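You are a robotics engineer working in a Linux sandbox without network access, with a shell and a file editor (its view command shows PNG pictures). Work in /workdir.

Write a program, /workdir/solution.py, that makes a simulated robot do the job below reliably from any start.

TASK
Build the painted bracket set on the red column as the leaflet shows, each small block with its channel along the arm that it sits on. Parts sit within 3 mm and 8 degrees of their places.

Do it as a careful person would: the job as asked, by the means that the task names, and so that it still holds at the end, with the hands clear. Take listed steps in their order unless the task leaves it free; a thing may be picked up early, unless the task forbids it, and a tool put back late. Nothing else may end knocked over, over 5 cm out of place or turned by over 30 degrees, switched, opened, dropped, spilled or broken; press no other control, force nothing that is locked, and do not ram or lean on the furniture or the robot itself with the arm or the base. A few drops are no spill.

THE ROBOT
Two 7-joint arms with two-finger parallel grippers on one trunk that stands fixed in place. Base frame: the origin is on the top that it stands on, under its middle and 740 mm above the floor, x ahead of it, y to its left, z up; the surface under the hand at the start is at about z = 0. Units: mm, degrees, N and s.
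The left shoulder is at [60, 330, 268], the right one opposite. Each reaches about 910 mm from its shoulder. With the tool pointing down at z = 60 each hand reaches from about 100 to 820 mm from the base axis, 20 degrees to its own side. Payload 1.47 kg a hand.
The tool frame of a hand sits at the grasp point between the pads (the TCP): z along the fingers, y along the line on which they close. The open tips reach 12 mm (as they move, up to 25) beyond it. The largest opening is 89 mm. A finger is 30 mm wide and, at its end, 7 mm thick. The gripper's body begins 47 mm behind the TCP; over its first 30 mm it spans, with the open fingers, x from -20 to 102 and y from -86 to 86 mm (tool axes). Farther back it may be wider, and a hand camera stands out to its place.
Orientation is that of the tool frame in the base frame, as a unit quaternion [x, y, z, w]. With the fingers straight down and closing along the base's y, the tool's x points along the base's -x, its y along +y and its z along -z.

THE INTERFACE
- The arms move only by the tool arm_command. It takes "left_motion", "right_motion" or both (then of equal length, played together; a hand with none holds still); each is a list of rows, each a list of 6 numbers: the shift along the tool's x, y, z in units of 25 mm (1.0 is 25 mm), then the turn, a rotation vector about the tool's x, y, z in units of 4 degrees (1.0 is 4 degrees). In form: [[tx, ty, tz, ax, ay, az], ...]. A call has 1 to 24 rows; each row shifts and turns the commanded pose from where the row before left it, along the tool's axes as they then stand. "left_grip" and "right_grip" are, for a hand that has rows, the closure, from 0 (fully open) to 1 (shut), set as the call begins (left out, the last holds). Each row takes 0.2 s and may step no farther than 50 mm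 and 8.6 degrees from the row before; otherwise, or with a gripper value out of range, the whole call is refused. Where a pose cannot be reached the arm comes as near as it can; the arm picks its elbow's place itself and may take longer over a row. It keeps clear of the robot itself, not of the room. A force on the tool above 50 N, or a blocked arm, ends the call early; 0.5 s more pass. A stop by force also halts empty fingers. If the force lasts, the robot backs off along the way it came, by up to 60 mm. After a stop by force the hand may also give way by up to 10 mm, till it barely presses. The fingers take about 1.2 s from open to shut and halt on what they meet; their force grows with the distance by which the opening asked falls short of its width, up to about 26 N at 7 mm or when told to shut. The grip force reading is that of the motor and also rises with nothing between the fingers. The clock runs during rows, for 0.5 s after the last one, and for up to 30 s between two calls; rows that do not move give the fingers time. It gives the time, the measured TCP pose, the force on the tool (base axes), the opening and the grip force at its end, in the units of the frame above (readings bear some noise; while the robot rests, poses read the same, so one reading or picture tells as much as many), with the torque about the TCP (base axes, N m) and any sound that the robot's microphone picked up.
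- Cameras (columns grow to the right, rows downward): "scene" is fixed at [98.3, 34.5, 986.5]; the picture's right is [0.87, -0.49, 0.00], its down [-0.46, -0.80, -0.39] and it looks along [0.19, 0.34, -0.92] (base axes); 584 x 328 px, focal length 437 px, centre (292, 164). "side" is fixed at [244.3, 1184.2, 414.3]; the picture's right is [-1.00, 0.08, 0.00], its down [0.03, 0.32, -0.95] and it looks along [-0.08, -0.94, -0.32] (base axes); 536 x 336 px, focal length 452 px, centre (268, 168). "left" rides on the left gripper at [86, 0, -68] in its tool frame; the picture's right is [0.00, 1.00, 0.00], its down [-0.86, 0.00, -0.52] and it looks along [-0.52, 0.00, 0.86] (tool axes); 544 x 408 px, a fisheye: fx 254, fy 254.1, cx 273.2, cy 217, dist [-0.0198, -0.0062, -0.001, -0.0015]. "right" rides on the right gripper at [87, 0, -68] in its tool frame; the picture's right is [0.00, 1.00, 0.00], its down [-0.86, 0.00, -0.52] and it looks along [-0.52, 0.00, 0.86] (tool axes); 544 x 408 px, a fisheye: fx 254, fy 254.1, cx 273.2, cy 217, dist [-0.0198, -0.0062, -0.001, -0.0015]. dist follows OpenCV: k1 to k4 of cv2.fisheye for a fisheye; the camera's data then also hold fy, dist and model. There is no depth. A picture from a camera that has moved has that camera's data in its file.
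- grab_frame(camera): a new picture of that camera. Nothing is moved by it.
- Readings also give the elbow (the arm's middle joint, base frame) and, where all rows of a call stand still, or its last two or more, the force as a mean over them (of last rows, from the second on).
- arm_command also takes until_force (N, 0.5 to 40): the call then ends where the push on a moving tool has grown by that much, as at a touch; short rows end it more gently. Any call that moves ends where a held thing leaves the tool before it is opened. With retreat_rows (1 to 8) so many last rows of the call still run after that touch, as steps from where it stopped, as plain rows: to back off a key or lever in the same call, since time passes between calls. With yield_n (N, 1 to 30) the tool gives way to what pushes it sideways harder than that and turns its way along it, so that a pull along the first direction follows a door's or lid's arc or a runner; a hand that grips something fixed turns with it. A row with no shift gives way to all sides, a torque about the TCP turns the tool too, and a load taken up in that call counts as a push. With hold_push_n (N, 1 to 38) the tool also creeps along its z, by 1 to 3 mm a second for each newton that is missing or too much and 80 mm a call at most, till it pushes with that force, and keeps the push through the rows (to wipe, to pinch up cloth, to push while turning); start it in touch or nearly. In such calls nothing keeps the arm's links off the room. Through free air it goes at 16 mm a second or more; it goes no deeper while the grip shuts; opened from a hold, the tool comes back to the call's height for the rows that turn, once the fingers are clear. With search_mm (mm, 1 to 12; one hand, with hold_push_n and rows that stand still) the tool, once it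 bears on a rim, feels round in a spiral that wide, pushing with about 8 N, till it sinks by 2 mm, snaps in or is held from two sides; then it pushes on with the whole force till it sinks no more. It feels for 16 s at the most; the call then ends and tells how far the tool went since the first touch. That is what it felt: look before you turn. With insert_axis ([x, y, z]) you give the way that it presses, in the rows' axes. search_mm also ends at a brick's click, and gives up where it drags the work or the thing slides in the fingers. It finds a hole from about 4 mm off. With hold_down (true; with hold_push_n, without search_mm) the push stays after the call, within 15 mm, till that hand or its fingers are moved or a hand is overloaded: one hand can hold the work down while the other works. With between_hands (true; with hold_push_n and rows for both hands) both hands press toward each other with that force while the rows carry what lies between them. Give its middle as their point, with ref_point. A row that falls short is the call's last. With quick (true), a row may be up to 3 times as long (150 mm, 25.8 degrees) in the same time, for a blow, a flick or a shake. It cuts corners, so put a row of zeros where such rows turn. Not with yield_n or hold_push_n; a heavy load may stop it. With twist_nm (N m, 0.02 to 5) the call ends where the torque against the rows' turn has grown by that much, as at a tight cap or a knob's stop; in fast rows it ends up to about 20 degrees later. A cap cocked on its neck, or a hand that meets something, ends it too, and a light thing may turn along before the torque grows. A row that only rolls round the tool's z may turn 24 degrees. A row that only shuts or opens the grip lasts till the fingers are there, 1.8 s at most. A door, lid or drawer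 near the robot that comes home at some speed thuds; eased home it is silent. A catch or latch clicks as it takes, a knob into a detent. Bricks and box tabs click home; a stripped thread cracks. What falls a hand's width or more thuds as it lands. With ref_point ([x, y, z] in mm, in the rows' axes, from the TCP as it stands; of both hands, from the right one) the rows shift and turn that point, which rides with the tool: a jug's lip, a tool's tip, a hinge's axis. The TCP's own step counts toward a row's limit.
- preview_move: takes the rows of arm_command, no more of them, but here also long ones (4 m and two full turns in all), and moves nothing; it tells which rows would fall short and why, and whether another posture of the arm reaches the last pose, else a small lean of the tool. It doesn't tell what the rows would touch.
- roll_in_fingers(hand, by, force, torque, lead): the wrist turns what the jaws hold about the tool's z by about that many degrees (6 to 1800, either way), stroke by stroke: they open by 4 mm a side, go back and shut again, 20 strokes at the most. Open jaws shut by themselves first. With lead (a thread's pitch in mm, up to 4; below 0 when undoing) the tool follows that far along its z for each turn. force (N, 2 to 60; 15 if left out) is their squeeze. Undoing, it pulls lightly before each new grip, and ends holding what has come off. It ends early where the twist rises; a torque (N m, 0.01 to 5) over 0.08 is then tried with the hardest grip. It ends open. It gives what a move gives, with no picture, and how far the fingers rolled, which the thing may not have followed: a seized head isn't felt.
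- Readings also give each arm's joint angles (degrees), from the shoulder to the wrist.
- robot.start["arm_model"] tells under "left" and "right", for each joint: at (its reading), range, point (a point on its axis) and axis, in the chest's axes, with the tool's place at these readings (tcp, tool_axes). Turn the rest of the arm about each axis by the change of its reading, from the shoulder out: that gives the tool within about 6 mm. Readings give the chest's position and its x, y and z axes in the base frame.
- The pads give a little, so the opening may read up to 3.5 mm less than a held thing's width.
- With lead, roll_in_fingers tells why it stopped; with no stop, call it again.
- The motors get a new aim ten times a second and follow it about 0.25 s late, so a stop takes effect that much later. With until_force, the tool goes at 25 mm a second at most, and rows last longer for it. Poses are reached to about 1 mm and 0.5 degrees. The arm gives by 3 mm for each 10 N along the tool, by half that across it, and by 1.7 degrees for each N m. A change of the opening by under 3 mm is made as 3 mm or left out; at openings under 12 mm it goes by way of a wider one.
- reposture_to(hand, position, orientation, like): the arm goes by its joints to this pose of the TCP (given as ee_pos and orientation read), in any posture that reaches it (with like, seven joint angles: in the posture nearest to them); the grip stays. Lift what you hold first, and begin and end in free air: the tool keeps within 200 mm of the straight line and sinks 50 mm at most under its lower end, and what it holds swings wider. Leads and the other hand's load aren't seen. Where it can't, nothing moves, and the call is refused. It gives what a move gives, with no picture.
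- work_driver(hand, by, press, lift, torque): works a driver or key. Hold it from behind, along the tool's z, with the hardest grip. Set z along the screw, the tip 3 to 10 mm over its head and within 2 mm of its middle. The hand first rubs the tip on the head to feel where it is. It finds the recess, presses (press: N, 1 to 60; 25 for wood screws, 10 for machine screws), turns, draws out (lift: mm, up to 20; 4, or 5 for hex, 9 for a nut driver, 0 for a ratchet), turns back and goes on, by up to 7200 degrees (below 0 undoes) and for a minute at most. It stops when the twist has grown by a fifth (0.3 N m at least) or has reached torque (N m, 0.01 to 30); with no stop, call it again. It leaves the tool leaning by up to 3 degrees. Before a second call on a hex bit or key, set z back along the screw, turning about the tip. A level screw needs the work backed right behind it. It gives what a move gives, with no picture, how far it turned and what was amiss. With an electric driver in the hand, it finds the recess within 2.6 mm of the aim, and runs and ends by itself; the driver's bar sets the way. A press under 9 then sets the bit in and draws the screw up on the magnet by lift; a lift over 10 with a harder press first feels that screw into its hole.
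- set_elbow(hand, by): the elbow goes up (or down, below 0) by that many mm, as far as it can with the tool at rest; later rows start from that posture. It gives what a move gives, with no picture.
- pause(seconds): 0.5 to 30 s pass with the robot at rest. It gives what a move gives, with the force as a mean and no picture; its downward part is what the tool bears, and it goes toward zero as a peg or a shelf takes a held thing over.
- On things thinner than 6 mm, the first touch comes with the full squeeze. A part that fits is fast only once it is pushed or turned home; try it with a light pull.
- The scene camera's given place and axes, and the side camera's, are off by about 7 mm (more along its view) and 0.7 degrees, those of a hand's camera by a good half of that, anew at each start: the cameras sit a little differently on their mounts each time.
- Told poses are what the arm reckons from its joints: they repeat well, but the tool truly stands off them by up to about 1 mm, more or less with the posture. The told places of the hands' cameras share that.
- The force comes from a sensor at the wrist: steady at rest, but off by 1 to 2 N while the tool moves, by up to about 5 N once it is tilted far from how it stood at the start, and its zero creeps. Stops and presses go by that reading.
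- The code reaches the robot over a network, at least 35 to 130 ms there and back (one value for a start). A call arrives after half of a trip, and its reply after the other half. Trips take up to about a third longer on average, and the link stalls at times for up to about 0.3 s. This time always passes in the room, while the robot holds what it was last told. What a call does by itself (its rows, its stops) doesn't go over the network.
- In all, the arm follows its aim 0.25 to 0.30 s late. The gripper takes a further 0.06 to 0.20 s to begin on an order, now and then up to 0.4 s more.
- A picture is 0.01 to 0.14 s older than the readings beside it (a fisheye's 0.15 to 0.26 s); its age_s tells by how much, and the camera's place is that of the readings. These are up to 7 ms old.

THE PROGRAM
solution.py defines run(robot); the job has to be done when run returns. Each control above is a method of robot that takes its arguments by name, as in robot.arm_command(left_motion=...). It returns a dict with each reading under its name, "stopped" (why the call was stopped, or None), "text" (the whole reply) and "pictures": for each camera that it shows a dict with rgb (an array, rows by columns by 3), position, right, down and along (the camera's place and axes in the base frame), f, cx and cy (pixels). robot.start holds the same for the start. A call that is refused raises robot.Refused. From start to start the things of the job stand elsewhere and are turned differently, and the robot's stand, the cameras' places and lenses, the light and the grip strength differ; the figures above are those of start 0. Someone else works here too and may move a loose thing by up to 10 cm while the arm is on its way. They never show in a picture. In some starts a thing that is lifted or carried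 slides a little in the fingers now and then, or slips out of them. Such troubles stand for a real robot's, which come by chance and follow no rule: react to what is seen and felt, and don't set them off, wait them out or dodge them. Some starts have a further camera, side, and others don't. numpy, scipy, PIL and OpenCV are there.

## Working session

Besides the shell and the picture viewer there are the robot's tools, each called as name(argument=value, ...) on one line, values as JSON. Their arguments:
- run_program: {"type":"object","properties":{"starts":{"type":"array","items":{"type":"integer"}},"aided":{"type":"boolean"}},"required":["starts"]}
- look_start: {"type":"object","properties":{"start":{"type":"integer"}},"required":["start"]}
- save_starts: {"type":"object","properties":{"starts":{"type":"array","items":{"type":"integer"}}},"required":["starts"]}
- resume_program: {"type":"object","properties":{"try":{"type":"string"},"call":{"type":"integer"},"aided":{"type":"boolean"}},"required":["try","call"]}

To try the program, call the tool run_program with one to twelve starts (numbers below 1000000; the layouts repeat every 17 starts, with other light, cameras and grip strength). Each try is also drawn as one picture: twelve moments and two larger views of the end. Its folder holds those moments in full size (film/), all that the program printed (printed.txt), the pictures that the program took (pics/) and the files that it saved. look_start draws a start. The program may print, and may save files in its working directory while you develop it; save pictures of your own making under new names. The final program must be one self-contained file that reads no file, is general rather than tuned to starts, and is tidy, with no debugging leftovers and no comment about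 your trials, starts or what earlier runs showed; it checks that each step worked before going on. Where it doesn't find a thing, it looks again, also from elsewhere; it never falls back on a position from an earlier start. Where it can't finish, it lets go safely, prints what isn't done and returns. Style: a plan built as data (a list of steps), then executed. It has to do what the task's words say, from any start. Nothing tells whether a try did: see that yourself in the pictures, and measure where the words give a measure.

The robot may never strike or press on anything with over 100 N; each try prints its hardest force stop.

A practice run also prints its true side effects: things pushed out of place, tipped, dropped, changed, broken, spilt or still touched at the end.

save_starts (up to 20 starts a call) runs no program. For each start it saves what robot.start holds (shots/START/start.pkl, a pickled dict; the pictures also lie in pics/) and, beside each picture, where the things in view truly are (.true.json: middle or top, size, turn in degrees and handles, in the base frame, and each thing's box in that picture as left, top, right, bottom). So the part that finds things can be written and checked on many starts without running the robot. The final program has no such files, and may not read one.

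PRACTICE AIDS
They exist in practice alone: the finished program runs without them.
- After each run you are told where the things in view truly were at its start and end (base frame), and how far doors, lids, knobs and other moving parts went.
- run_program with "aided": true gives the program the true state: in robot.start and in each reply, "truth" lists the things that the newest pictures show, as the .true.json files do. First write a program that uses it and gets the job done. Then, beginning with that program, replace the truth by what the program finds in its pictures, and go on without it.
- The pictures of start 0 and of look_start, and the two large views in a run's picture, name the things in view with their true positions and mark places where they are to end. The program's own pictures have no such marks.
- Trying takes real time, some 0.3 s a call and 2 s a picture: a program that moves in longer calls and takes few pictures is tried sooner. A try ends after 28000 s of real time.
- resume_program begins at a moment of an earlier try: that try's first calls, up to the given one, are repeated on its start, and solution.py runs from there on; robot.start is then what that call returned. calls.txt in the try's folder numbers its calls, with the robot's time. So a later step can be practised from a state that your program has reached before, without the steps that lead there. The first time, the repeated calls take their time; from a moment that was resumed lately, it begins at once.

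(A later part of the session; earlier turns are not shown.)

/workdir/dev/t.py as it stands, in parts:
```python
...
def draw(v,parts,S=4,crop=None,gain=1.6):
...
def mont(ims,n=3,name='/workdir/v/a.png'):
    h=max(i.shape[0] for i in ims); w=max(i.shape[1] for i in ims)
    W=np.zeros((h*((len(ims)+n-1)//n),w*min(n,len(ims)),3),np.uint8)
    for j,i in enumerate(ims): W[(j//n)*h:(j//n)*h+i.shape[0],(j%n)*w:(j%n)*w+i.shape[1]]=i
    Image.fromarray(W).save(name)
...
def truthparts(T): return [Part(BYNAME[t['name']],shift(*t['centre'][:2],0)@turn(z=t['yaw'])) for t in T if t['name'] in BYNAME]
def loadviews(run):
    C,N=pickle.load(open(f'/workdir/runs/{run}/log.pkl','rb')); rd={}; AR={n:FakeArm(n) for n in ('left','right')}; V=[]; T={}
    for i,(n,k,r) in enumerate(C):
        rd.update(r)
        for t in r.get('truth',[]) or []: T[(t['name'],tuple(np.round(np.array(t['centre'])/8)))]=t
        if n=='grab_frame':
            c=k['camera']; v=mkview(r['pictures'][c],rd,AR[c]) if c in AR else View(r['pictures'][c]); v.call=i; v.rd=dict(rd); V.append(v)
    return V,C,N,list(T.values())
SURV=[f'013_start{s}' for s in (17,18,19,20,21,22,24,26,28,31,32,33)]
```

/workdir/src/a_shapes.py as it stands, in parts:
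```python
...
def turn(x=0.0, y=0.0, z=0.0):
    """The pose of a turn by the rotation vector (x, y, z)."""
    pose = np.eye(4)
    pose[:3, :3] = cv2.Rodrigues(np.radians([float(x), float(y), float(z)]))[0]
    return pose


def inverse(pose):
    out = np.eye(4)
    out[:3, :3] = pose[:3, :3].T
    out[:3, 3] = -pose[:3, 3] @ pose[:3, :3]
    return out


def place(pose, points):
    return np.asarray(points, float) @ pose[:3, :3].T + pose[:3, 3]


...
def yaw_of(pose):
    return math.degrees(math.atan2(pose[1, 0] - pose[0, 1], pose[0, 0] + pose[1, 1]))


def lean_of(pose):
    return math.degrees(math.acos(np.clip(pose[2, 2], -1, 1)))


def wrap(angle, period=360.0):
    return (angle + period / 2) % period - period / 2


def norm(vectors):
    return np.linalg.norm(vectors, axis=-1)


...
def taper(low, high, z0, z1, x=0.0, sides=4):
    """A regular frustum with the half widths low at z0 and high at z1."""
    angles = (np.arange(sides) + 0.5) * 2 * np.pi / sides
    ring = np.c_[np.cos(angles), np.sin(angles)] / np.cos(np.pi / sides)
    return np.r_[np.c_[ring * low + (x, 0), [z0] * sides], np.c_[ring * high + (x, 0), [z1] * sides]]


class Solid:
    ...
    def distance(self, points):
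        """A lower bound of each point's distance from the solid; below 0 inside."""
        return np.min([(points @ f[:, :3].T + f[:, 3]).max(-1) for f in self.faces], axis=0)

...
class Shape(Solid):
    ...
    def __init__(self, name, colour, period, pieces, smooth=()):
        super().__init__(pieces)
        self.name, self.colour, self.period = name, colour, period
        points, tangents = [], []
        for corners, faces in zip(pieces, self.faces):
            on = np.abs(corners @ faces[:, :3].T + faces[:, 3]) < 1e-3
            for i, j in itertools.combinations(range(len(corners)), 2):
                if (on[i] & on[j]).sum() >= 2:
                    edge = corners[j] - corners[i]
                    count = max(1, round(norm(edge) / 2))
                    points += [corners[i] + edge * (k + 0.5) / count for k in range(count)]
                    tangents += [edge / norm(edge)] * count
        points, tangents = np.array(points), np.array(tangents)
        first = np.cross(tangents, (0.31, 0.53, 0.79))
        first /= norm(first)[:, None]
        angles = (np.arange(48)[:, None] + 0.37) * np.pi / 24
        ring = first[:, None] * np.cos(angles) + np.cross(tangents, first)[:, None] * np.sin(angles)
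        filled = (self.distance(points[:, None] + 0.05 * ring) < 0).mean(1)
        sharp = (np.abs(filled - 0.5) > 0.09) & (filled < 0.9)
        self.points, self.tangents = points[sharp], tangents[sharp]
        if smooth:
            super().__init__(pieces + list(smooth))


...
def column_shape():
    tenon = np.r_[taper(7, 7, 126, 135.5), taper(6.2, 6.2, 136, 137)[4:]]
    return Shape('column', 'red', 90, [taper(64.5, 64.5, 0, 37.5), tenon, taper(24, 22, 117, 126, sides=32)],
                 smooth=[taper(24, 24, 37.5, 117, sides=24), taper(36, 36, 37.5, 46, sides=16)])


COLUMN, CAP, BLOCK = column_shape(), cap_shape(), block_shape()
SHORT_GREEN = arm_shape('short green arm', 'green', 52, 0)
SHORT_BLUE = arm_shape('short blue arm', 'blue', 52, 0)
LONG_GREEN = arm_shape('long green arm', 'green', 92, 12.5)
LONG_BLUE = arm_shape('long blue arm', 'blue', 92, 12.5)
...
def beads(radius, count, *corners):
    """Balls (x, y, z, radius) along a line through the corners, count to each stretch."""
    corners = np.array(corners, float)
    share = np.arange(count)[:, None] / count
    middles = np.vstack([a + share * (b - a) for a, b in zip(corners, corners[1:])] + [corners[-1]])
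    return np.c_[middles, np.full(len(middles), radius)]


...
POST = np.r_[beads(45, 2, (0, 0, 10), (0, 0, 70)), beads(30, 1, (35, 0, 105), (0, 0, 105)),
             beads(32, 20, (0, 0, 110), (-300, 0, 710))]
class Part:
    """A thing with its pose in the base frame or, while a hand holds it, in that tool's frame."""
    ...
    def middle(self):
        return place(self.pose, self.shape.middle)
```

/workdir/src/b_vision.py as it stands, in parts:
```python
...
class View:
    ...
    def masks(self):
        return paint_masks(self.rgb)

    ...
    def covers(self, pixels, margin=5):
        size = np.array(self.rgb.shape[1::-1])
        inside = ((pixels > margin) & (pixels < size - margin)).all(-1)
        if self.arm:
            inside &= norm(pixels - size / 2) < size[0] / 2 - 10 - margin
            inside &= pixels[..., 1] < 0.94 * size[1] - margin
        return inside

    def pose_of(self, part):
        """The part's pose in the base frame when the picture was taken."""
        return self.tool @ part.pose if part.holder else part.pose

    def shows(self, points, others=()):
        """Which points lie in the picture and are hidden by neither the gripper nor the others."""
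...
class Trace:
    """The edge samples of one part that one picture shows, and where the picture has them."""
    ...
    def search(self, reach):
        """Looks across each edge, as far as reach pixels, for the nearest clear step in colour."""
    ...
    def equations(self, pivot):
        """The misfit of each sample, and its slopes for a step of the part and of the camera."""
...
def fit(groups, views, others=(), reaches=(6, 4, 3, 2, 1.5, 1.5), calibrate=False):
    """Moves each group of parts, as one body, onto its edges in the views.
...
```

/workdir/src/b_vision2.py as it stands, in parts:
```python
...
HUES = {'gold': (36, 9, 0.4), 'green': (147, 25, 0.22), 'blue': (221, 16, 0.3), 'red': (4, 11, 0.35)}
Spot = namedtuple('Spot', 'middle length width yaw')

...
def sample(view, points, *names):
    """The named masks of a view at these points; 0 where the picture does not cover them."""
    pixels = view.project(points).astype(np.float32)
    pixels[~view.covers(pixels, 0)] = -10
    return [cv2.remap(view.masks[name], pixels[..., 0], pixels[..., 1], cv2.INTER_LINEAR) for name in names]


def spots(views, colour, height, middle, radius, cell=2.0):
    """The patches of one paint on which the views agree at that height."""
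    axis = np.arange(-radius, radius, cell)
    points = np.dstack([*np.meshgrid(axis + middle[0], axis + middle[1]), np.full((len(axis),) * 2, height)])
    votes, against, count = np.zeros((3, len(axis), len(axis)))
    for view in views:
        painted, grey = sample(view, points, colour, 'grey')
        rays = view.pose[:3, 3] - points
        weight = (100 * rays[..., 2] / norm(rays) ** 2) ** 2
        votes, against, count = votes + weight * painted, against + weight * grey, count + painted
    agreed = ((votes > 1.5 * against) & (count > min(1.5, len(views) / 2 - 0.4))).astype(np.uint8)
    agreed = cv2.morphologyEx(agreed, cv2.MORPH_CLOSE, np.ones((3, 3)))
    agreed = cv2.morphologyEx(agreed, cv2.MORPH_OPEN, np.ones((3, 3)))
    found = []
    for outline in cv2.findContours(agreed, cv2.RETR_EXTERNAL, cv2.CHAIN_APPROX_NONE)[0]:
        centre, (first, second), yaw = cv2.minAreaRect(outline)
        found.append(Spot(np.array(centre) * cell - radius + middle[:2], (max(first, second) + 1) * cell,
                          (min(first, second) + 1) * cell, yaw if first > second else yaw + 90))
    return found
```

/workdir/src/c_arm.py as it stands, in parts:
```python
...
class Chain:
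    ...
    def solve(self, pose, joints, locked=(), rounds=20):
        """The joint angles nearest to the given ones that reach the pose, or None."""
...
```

View /workdir/v/a.png

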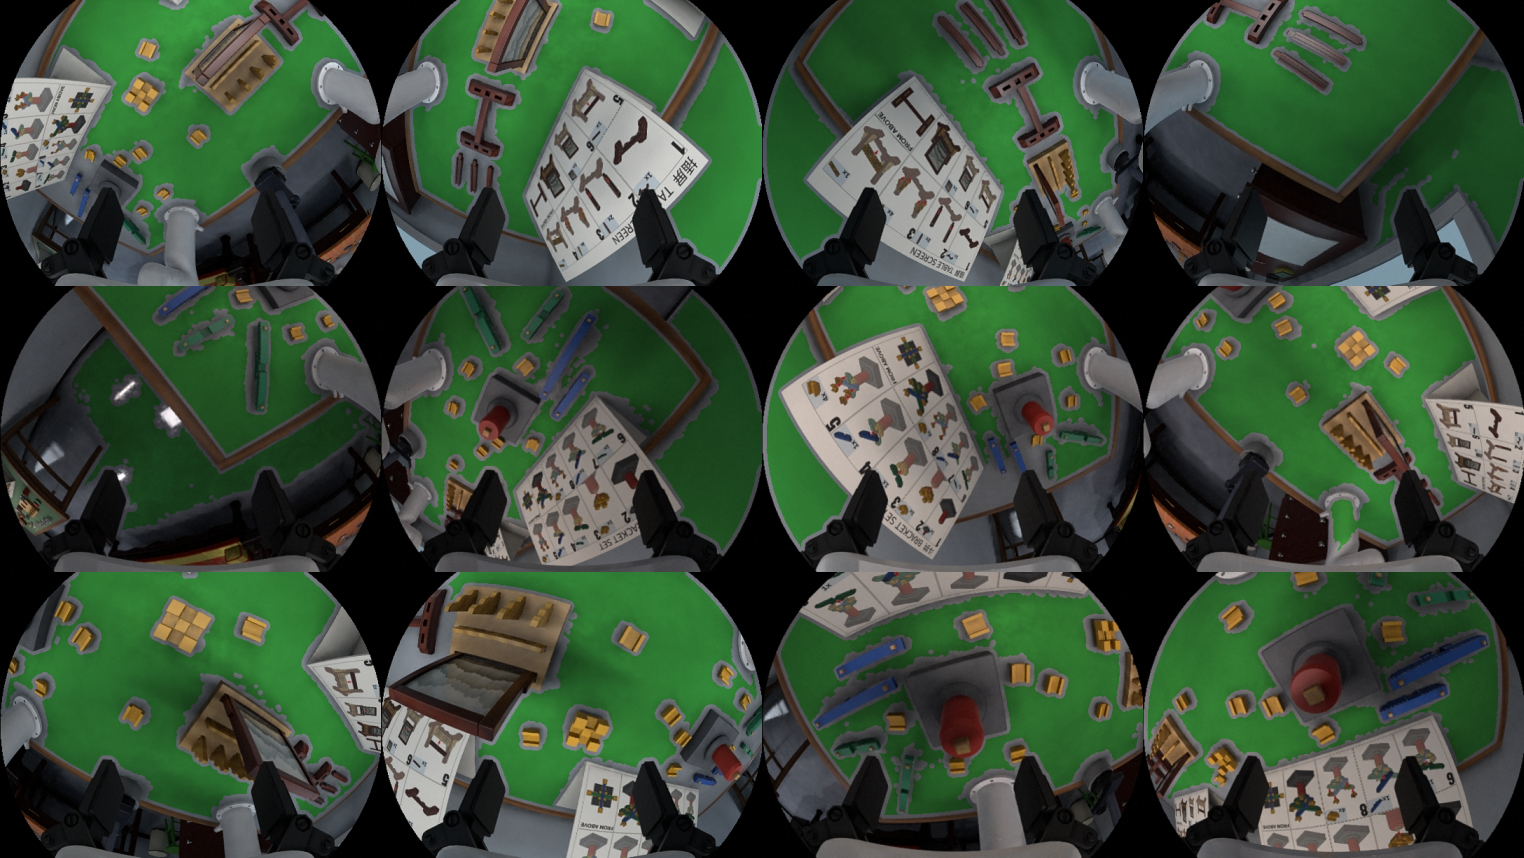

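```bash
cd /workdir; python3 - <<'E'
s=open('/workdir/src/b_vision2.py').read()
i=s.index("def spots(")
s=s[:i]+'''def footprint(views, colour, height, middle, radius, cell):
    """A map, seen from above, of where the views agree on one paint at that height."""
    axis = np.arange(-radius, radius, cell)
    points = np.dstack([*np.meshgrid(axis + middle[0], axis + middle[1]), np.full((len(axis),) * 2, height)])
    votes, against, count = np.zeros((3, len(axis), len(axis)))
    for view in views:
        painted, grey = sample(view, points, colour, 'grey')
        rays = view.pose[:3, 3] - points
        weight = (100 * rays[..., 2] / norm(rays) ** 2) ** 2
        votes, against, count = votes + weight * painted, against + weight * grey, count + painted
    agreed = ((votes > 2 * against) & (count > min(1.5, len(views) / 2 - 0.4))).astype(np.uint8)
    for operation in (cv2.MORPH_CLOSE, cv2.MORPH_OPEN):
        agreed = cv2.morphologyEx(agreed, operation, np.ones((3, 3)))
    return agreed, points


def patches(agreed):
    """The connected patches of a map; one that narrows between two wide places is split there."""
    depth = ndimage.distance_transform_edt(agreed)
    labels, _ = ndimage.label(agreed)
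    cores = depth > 0.5 * np.r_[np.inf, ndimage.maximum(depth, labels, range(1, labels.max() + 1))][labels]
    seeds, _ = ndimage.label(cores)
    split = seeds[tuple(ndimage.distance_transform_edt(seeds == 0, return_indices=True)[1])] * agreed
    whole = [np.nonzero(labels == label) for label in range(1, labels.max() + 1)]
    return whole + [np.nonzero(split == label) for cells in whole if len(np.unique(split[cells])) > 1
                    for label in np.unique(split[cells])]


def spots(views, shape, middle, radius, floor=0.0):
    """The places near middle that have the paint and about the size of the shape."""
    size = shape.high - shape.low if shape is not COLUMN else (52, 48, 48)
    height = floor + (100 if shape is COLUMN else 15)
    agreed, points = footprint(views, shape.colour, height, middle, radius, 4.0 if shape is COLUMN else 2.0)
    found = []
    for cells in patches(agreed) if agreed.any() else ():
        centre, sides, yaw = cv2.minAreaRect(points[cells][:, :2].astype(np.float32))
        length, width = max(sides), min(sides)
        if 0.75 * size[0] < length < size[0] + (60 if shape is COLUMN else 30) \\
                and 0.6 * min(size) < width < max(size[1:]) + 25:
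            found.append(Spot(np.array([*centre, floor]), yaw if sides[0] > sides[1] else yaw + 90))
    return found


def lying(shape, spot, rest=np.eye(4), yaw=0.0):
    """The pose of the shape with its middle at the spot, turned as in rest and then by yaw."""
    pose = turn(z=spot.yaw + yaw) @ rest
    pose[:3, 3] = spot.middle - np.r_[place(pose, shape.middle)[:2], place(pose, shape.corners)[:, 2].min()]
    return pose


def nearest_views(views, point, count):
    """The views that show the point from nearest."""
    showing = [view for view in views if view.shows(point[None])[0]]
    return sorted(showing, key=lambda view: norm(view.pose[:3, 3] - point))[:count]


def recognise(shape, spot, views, others, tumbled=False):
    """Tries the ways in which the shape can lie at the spot. Returns the best agreement and its part."""
    views = nearest_views(views, spot.middle + (0, 0, 15), 4)
    square = shape.colour in ('gold', 'red')
    trials = [(np.eye(4), yaw) for yaw in range(0, shape.period, 30 if square else 180)]
    if tumbled:
        trials += [(turn(x=180), yaw) for _, yaw in trials]
        sides = [turn(x=90), turn(y=90)] if shape is BLOCK else [turn(x=90)]
        trials += [(side, yaw) for side in sides for yaw in range(0, 360, 30 if square else 180)]
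    best = (0.0, None)
    for rest, yaw in trials:
        part = Part(shape, lying(shape, spot, rest, yaw))
        agreement, = fit([([part], (8, 8, 1, 0.2, 0.2, 15))], views, others, (8, 6, 4, 3, 2, 1.5))
        best = max(best, (agreement * painted_share(part, views, others), part), key=lambda entry: entry[0])
    return best


def painted_share(part, views, others):
    """How much of the part's inside shows its paint, in the view that shows it best."""
    shape, shares = part.shape, [0.0]
    inner = np.array([corners.mean(0) * 0.6 + corner * 0.4 for corners in shape.pieces for corner in corners])
    inner = inner[(inner[:, 2] > 60) & (inner[:, 2] < 125)] if shape is COLUMN else inner
    for view in views:
        points = place(view.pose_of(part), inner)
        seen = view.shows(points, [other for other in others if other is not part])
        if seen.mean() > 0.3:
            shares.append(sample(view, points[seen][None], shape.colour)[0].mean())
    return min(1.0, max(shares) / 0.8)


def overlap(first, second):
    inside = first.shape.distance(place(inverse(first.pose) @ second.pose, second.shape.points)) < -1
    return inside.mean() > 0.05 or norm(first.middle - second.middle) < 14


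def discover(shape, count, views, known, middle, radius, tumbled=False, floor=0.0):
    """Up to count parts of that shape that the views show near middle, besides the known ones."""
    places = [spot for spot in spots(views, shape, middle, radius, floor)
              if not any(overlap(part, Part(shape, lying(shape, spot))) for part in known if part.shape is shape)]
    rated = [recognise(shape, spot, views, known, tumbled) for spot in places]
    found = []
    for agreement, part in sorted(rated, key=lambda entry: -entry[0]):
        if DEBUG: print(shape.name, round(agreement, 2), part and part.middle, part and lean_of(part.pose))
        if agreement > 0.5 and len(found) < count and not any(overlap(other, part) for other in known + found):
            found.append(part)
    return found


def calibrate(parts, views, reaches):
    """Fits the hand cameras' mounts together with parts that stand on the table."""
    return fit([([part], (6, 6, 0.3, 0.05, 0.05, 10)) for part in parts], views, (), reaches, calibrate=True)


class Room:
    """How far each place over the table is from whatever no picture has looked through."""

    CELL = 10.0
    LOW, HIGH = np.array([-200.0, -800, 20]), np.array([800.0, 1000, 290])

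    def __init__(self):
        axes = [np.arange(low, high + 1, self.CELL) for low, high in zip(self.LOW, self.HIGH)]
        self.points = np.stack(np.meshgrid(*axes, indexing='ij'), -1)
        self.free = np.zeros(self.points.shape[:3], bool)
        self.depth = np.maximum(self.points[..., 2] - self.HIGH[2], 0)

    def carve(self, views, parts, robot):
        """Frees what lies before bare table in a view, and the places of the parts and the robot."""
        flat = self.points.reshape(len(self.points), -1, 3)
        for view in views:
            self.free |= sample(view, flat, 'bare')[0].reshape(self.free.shape) > 0.5
        for part in parts:
            near = norm(self.points - part.middle) < part.shape.radius + 30
            self.free[near] |= part.shape.distance(place(inverse(part.pose), self.points[near])) < 30
        for *middle, radius in robot:
            self.free |= norm(self.points - middle) < radius + 40
        standing = np.logical_and.accumulate(ndimage.binary_dilation(~self.free, np.ones((5, 5, 1))), axis=2)
        self.depth = ndimage.distance_transform_edt(self.free | ~standing, sampling=self.CELL) - self.CELL / 2

    def gap(self, balls):
        index = ((balls[:, :3] - self.LOW) / self.CELL).T
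        above = np.maximum(balls[:, 2] - self.HIGH[2], 0)
        return (ndimage.map_coordinates(self.depth, index, order=1, mode='nearest') + above - balls[:, 3]).min()
'''
s=s.replace("Spot = namedtuple('Spot', 'middle length width yaw')","Spot = namedtuple('Spot', 'middle yaw')\nDEBUG = False")
open('/workdir/src/b_vision2.py','w').write(s)
E
cat > /tmp/sv.py <<'E'
exec(open('/workdir/dev/t.py').read())
import time,sys
KIT=[(CAP,1),(LONG_GREEN,1),(LONG_BLUE,1),(SHORT_GREEN,1),(SHORT_BLUE,1),(BLOCK,8)]
ims=[]; k=int(sys.argv[1])
for run in SURV[k::2]:
    V,C,N,T=loadviews(run); P=truthparts(T); t0=time.time(); V=[V[i] for i in (0,1,2,3,6,7,8,9,4,5,10,11)]
    rough=[Part(sh,lying(sh,s)) for sh,n in KIT for s in spots(V,sh,(300,200),650)]
    calibrate(rough,V,(10,8,6,4,3,2)); m0=[V[0].arm.mount.copy(),V[4].arm.mount.copy()]; t1=time.time()
    F=discover(COLUMN,1,V,[],(300,150),750)
    for sh,n in KIT: F+=discover(sh,n,V,F,F[0].pose[:2,3],520)
    t2=time.time(); q=calibrate(F,V,(3,2,1.5,1.5))
    E=[]
    for f in F:
        p=min([p for p in P if p.shape is f.shape],key=lambda p:norm(p.pose[:2,3]-f.pose[:2,3])); E.append((norm(p.pose[:2,3]-f.pose[:2,3]),abs(wrap(yaw_of(p.pose)-yaw_of(f.pose),f.shape.period))))
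    t3=time.time()
    R=Room(); R.carve(V,F,np.r_[POST[:6],beads(63,6,(60,330,0),(60,330,268)),beads(63,6,(60,-330,0),(60,-330,268))])
    print(run,len(rough),len(F),'minq',np.sort(q)[:3],'err',np.max(E,0),'mounts',V[0].arm.mount,V[4].arm.mount,'d',np.abs(m0[0]-V[0].arm.mount).max().round(1),np.abs(m0[1]-V[4].arm.mount).max().round(1),np.diff([t0,t1,t2,t3,time.time()]).round())
    H=((R.depth<0)*R.points[...,2]).max(2); im=cv2.resize(cv2.applyColorMap((H/300*255).astype(np.uint8),cv2.COLORMAP_VIRIDIS)[::-1,::-1,::-1],None,fx=3,fy=3,interpolation=cv2.INTER_NEAREST).copy()
    for f in F:
        u=(R.HIGH[:2]-place(f.pose,f.shape.corners)[:,:2])[:,::-1]*.3+1; cv2.polylines(im,[cv2.convexHull(u.astype(np.int32))],True,(255,80,80))
    ims.append(im)
mont(ims,3,f'/workdir/v/m{k}.png')
E
export OMP_NUM_THREADS=1; (python3 /tmp/sv.py 0 > /tmp/o0 2>&1 & python3 /tmp/sv.py 1 > /tmp/o1 2>&1; wait); cat /tmp/o0 /tmp/o1 | sed 's/  */ /g'
```

```text
013_start17 17 14 minq [0.86 0.88 0.88] err [1.12 0.46] mounts [ -0.28 4.88 -10.24 -0.11 -0.24 -0.35] [-1.35 -1.93 6.64 -0.13 0.36 0.08] d 2.5 0.4 [ 9. 10. 3. 1.]
Traceback (most recent call last):
 File "/tmp/sv.py", line 10, in <module>
 for sh,n in KIT: F+=discover(sh,n,V,F,F[0].pose[:2,3],520)
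 ~^^^
IndexError: list index out of range
013_start18 14 14 minq [0.73 0.83 0.84] err [11.02 0.63] mounts [-2.95 1.58 1.49 -0.18 0. -0.17] [-1.79 1.42 3.55 0.1 0.15 -0.16] d 0.2 0.3 [ 8. 11. 2. 2.]
013_start20 15 14 minq [0.86 0.86 0.88] err [1.19 0.53] mounts [-1.93 2.21 -3.82 -0.25 -0.24 0.13] [-1.04 -0.82 4.6 0.06 0.04 0.04] d 0.5 0.4 [10. 9. 2. 1.]
013_start22 15 14 minq [0.83 0.83 0.89] err [1.68 0.55] mounts [-2.92 -0.29 -3.04 0.08 -0.09 0.4 ] [ 1.61 2. 4.27 -0.43 0.2 -0.3 ] d 0.2 0.5 [8. 9. 2. 1.]
013_start26 14 14 minq [0.83 0.84 0.86] err [9.06 0.49] mounts [1.25 5.68 0.94 0.21 0.43 0.19] [ 3.58 -10.2 -2.22 0.42 -0.2 0.08] d 0.3 0.9 [ 9. 10. 3. 1.]
013_start31 14 14 minq [0.88 0.88 0.89] err [1.73 0.54] mounts [-1.04 3.24 -5.98 0.28 -0.17 -0.01] [ 3.93 4.4 -5.47 -0.17 0.15 -0.18] d 0.7 0.2 [8. 9. 2. 1.]
013_start33 14 14 minq [0.81 0.86 0.89] err [1.13 0.47] mounts [ 2.51 -1.47 5.47 -0.33 -0.06 -0.51] [ 2.84 1.13 2.83 0.04 -0.32 0.14] d 0.1 0.3 [ 9. 10. 2. 1.]
```

View /workdir/v/m1.png

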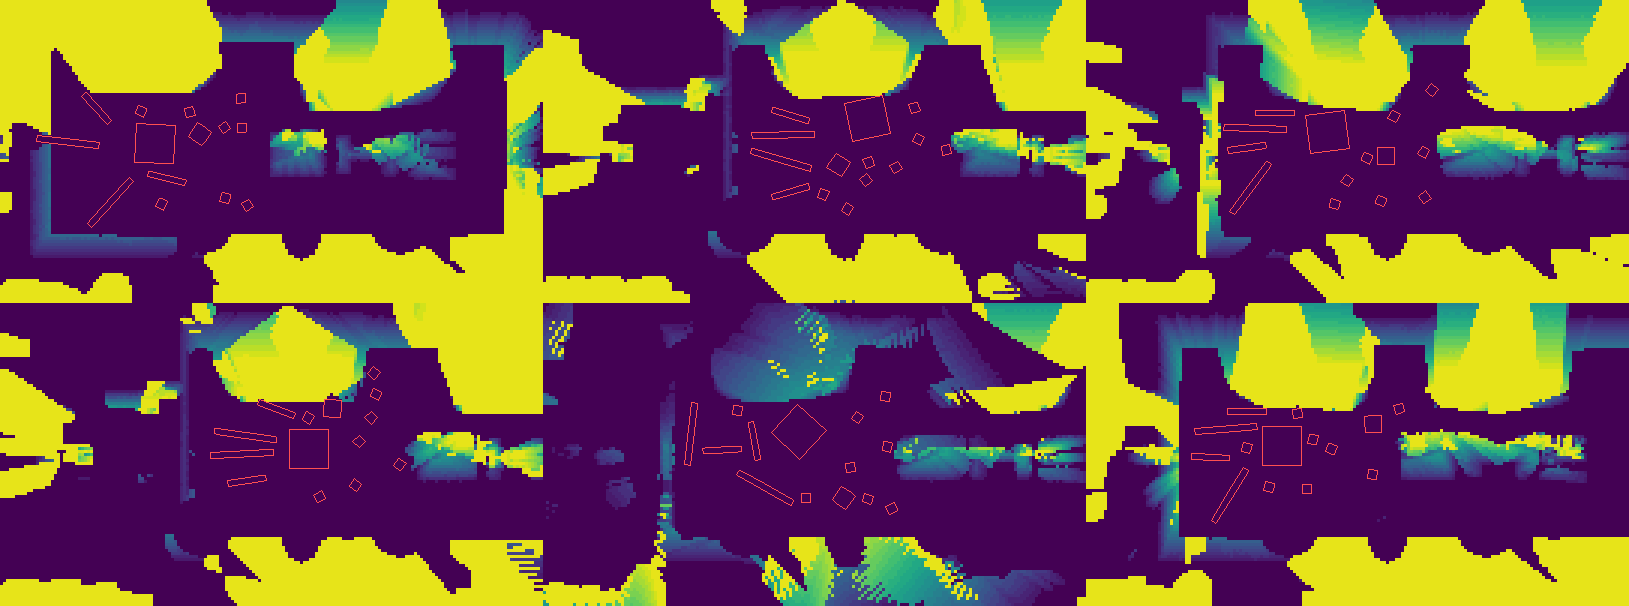

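```bash
cd /workdir; cat > /tmp/c.py <<'E'
exec(open('/workdir/dev/t.py').read())
KIT=[(CAP,1),(LONG_GREEN,1),(LONG_BLUE,1),(SHORT_GREEN,1),(SHORT_BLUE,1),(BLOCK,8)]
V,C,N,T=loadviews('013_start19'); V=V[:12]; DEBUG=True
rough=[Part(sh,lying(sh,s)) for sh,n in KIT for s in spots(V,sh,(300,200),650)]
print(calibrate(rough,V,(10,8,6,4,3,2)),V[0].arm.mount,V[7].arm.mount)
print(spots(V,COLUMN,(300,150),750)); discover(COLUMN,1,V,[],(300,150),750)
col=truthparts(T)[0]; NV=nearest_views(V,col.middle,4); print(fit([([col],(3,3,1,.2,.2,3))],NV))
ims=[draw(v,[col],4,380) for v in NV]
V,C,N,T=loadviews('013_start31')
ims+=[cv2.resize(np.clip(v.rgb*1.3*(1-.6*v.masks['bare'][...,None]*(1,0,1)),0,255).astype(np.uint8),None,fx=.7,fy=.7,interpolation=cv2.INTER_AREA) for v in [V[i] for i in (0,1,7,8)]]
mont(ims,4)
E
python3 /tmp/c.py
```

```text
[0.91 0.93 0.89 0.89 0.92 0.9  0.46 0.5  0.41 0.91 0.35 0.53 0.43 0.5 ] [ 1.05 -1.07 -2.19  0.09 -0.3  -0.5 ] [ 3.74 -1.61  0.83 -0.23 -0.21  0.2 ]
[Spot(middle=array([ 310.59, -453.65,    0.  ]), yaw=75.96376037597656), Spot(middle=array([326.,  70.,   0.]), yaw=90.0), Spot(middle=array([ 306., -466.,    0.]), yaw=90.0)]
column 0.43 [325.7   67.72  68.21] 0.15972927933619427
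column 0.35 [ 309.25 -453.94   68.23] 0.02257646060842805
column 0.25 [ 304.2  -465.91   68.45] 0.06274943644445395
[0.83]
```

View /workdir/v/a.png

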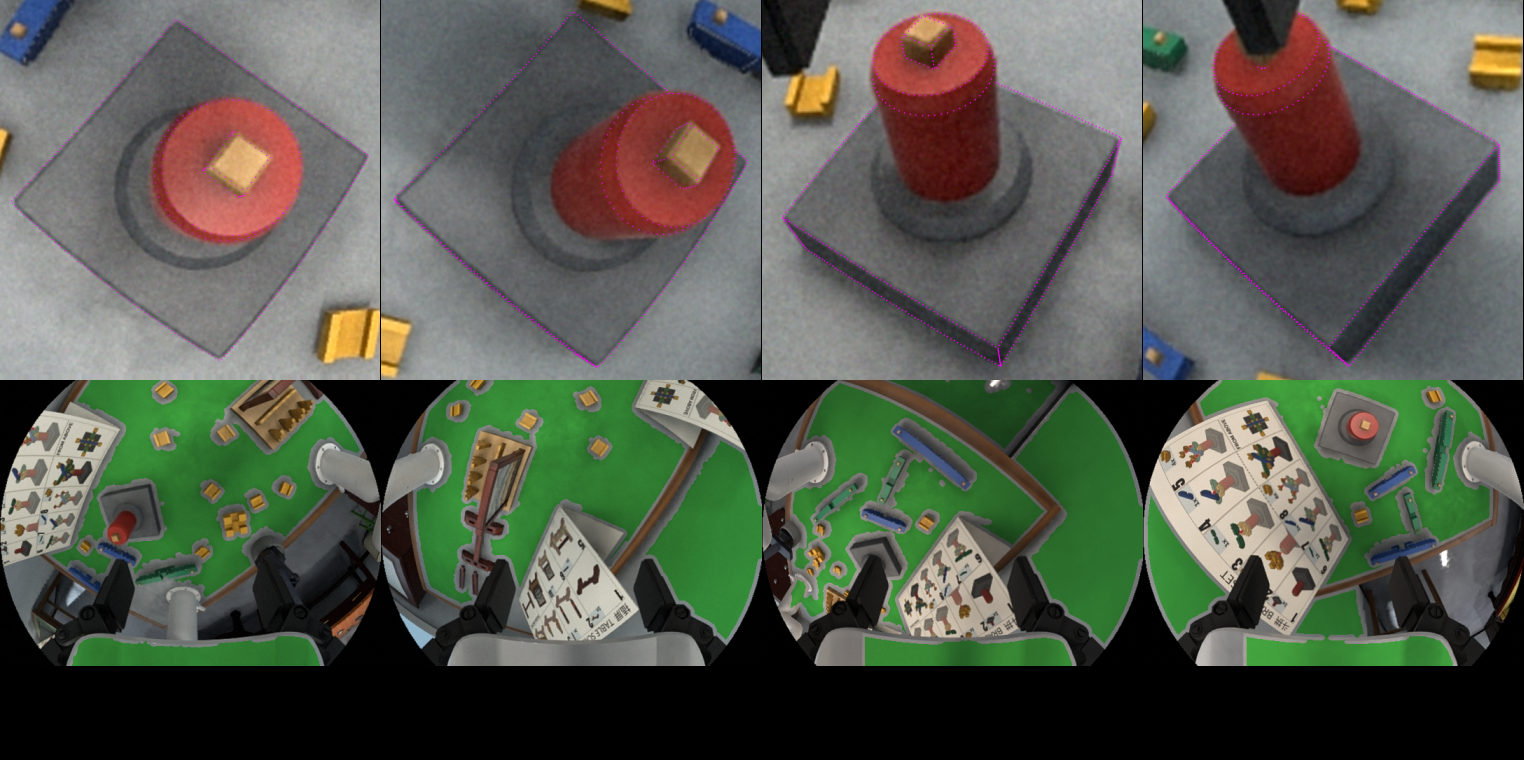

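```bash
cd /workdir; python3 - <<'E'
s=open('/workdir/src/a_shapes.py').read()
s=s.replace("        super().__init__(pieces)\n        self.name","        super().__init__([*pieces, *smooth])\n        self.name").replace("        if smooth:\n            super().__init__(pieces + list(smooth))\n","")
s=s.replace("taper(24, 24, 37.5, 117, sides=24)","taper(24, 24, 37.5, 117, sides=32)")
open('/workdir/src/a_shapes.py','w').write(s)
s=open('/workdir/src/b_vision.py').read()
s=s.replace("0.94 * size[1]","0.86 * size[1]")
open('/workdir/src/b_vision.py','w').write(s)
s=open('/workdir/src/b_vision2.py').read()
s=s.replace('''    square = shape.colour in ('gold', 'red')
    trials = [(np.eye(4), yaw) for yaw in range(0, shape.period, 30 if square else 180)]''','''    stride = {'gold': 30, 'red': 9}.get(shape.colour, 180)
    trials = [(np.eye(4), yaw) for yaw in range(0, shape.period, stride)]''').replace("range(0, 360, 30 if square else 180)","range(0, 360, stride)")
open('/workdir/src/b_vision2.py','w').write(s)
E
cat > /tmp/cal.py <<'E'
exec(open('/workdir/dev/t.py').read())
import sys
k=int(sys.argv[1]); out={}
for run in SURV[k::2]:
    V,C,N,T=loadviews(run); P=truthparts(T); V=V[:12]
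    calibrate(P,V,(10,8,6,4,3,2,1.5,1.5,1.5,1.5)); out[run]=([p.pose for p in P],V[0].arm.mount,V[7].arm.mount,[v.jitter for v in V])
    # residuals per model edge point
    R={}
    for p in P:
        for v in V:
            if norm(v.pose[:3,3]-p.middle)>380: continue
            t=Trace(v,p,P)
            if len(t.points)<5: continue
            t.search(2); m,a,b=t.equations(p.pose[:3,3])
            R.setdefault(p.shape.name,[]).append(np.c_[t.points,a[:,:3]@p.pose[:3,:3],m,t.clear*t.share,t.tangents])
    out[run]+=({n:np.vstack(r) for n,r in R.items()},)
pickle.dump(out,open(f'/tmp/cal{k}.pkl','wb'))
E
export OMP_NUM_THREADS=1; (python3 /tmp/cal.py 0 & python3 /tmp/cal.py 1; wait); cat > /tmp/res.py <<'E'
exec(open('/workdir/dev/t.py').read())
O={**pickle.load(open('/tmp/cal0.pkl','rb')),**pickle.load(open('/tmp/cal1.pkl','rb'))}
for name in ('column','cap block','small block','short green arm','long blue arm'):
    R=np.vstack([o[4][name] for o in O.values() if name in o[4]]); print(name)
    p,g,m,w,t=R[:,:3],R[:,3:6],R[:,6],R[:,7],R[:,8:]
    G={}
    for i in range(len(R)):
        if name=='column' and abs(p[i,2]-126)<.1 and norm(p[i,:2])>15: key=('ring',22,126); d=np.r_[p[i,:2]/norm(p[i,:2]),0]
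        elif abs(t[i,0])>.999: key=('y',abs(round(p[i,1],1)),round(p[i,2],1)); d=np.array([0,np.sign(p[i,1]),0])
        elif abs(t[i,1])>.999: key=('x',abs(round(p[i,0],1)),round(p[i,2],1)); d=np.array([np.sign(p[i,0]),0,0])
        else: continue
        if name in('column','cap block') and key[0]=='x': key=('y',)+key[1:]
        G.setdefault(key,[]).append((g[i]@d,g[i,2],m[i],w[i]))
    for key,r in sorted(G.items()):
        r=np.array(r)
        if r[:,3].sum()<150: continue
        x=np.zeros(2)
        for it in range(8):
            e=r[:,2]+r[:,:2]@x; W=r[:,3]/(1+(e/.5)**2)**2; x=-np.linalg.solve(r[:,:2].T@(r[:,:2]*W[:,None])+np.eye(2),r[:,:2].T@(W*r[:,2]))
        print('   ',key,'w',int(r[:,3].sum()),'d(out,z)',x,'inl',round(np.average(abs(e)<.5,weights=r[:,3]),2))
print('jitter rms',np.sqrt(np.mean(np.vstack([o[3] for o in O.values()])**2,0)))
E
python3 /tmp/res.py | sed 's/np.float64//g'
```

```text
column
    ('ring', 22, 126) w 2194 d(out,z) [0.01 0.08] inl 0.88
    ('y', (6.2), (137.0)) w 532 d(out,z) [-0.35  1.19] inl 0.58
    ('y', (7.0), (126.0)) w 279 d(out,z) [-0.    0.08] inl 0.84
    ('y', (64.5), (0.0)) w 1207 d(out,z) [0.4  2.71] inl 0.91
    ('y', (64.5), (37.5)) w 6097 d(out,z) [ 0.17 -1.14] inl 0.85
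cap block
    ('y', (8.0), (25.6)) w 196 d(out,z) [-0.03 -0.06] inl 0.95
    ('y', (9.4), (21.0)) w 297 d(out,z) [-0.18  0.42] inl 0.91
    ('y', (9.4), (35.0)) w 556 d(out,z) [-0.03 -0.1 ] inl 0.99
    ('y', (28.0), (14.0)) w 562 d(out,z) [-0.23 -0.17] inl 0.8
    ('y', (28.0), (21.0)) w 261 d(out,z) [ 0.03 -0.23] inl 0.93
    ('y', (28.0), (35.0)) w 705 d(out,z) [ 0.   -0.05] inl 0.99
small block
    ('x', (15.0), (8.2)) w 575 d(out,z) [-0.27 -0.04] inl 0.68
    ('x', (15.0), (12.5)) w 657 d(out,z) [0.   0.08] inl 0.98
    ('x', (15.0), (20.7)) w 181 d(out,z) [-0.08 -0.03] inl 0.94
    ('y', (9.4), (12.5)) w 929 d(out,z) [0.19 0.23] inl 0.92
    ('y', (9.4), (20.7)) w 1809 d(out,z) [ 0.06 -0.24] inl 0.96
    ('y', (11.0), (0.0)) w 294 d(out,z) [-0.16  0.22] inl 0.91
    ('y', (15.0), (20.7)) w 2306 d(out,z) [ 0.01 -0.  ] inl 0.99
short green arm
    ('y', (9.0), (26.0)) w 443 d(out,z) [0.03 0.06] inl 0.94
long blue arm
    ('y', (9.0), (38.5)) w 774 d(out,z) [-0.09  0.11] inl 0.97
jitter rms [0.13 0.12 0.11 0.01 0.02 0.01]
```

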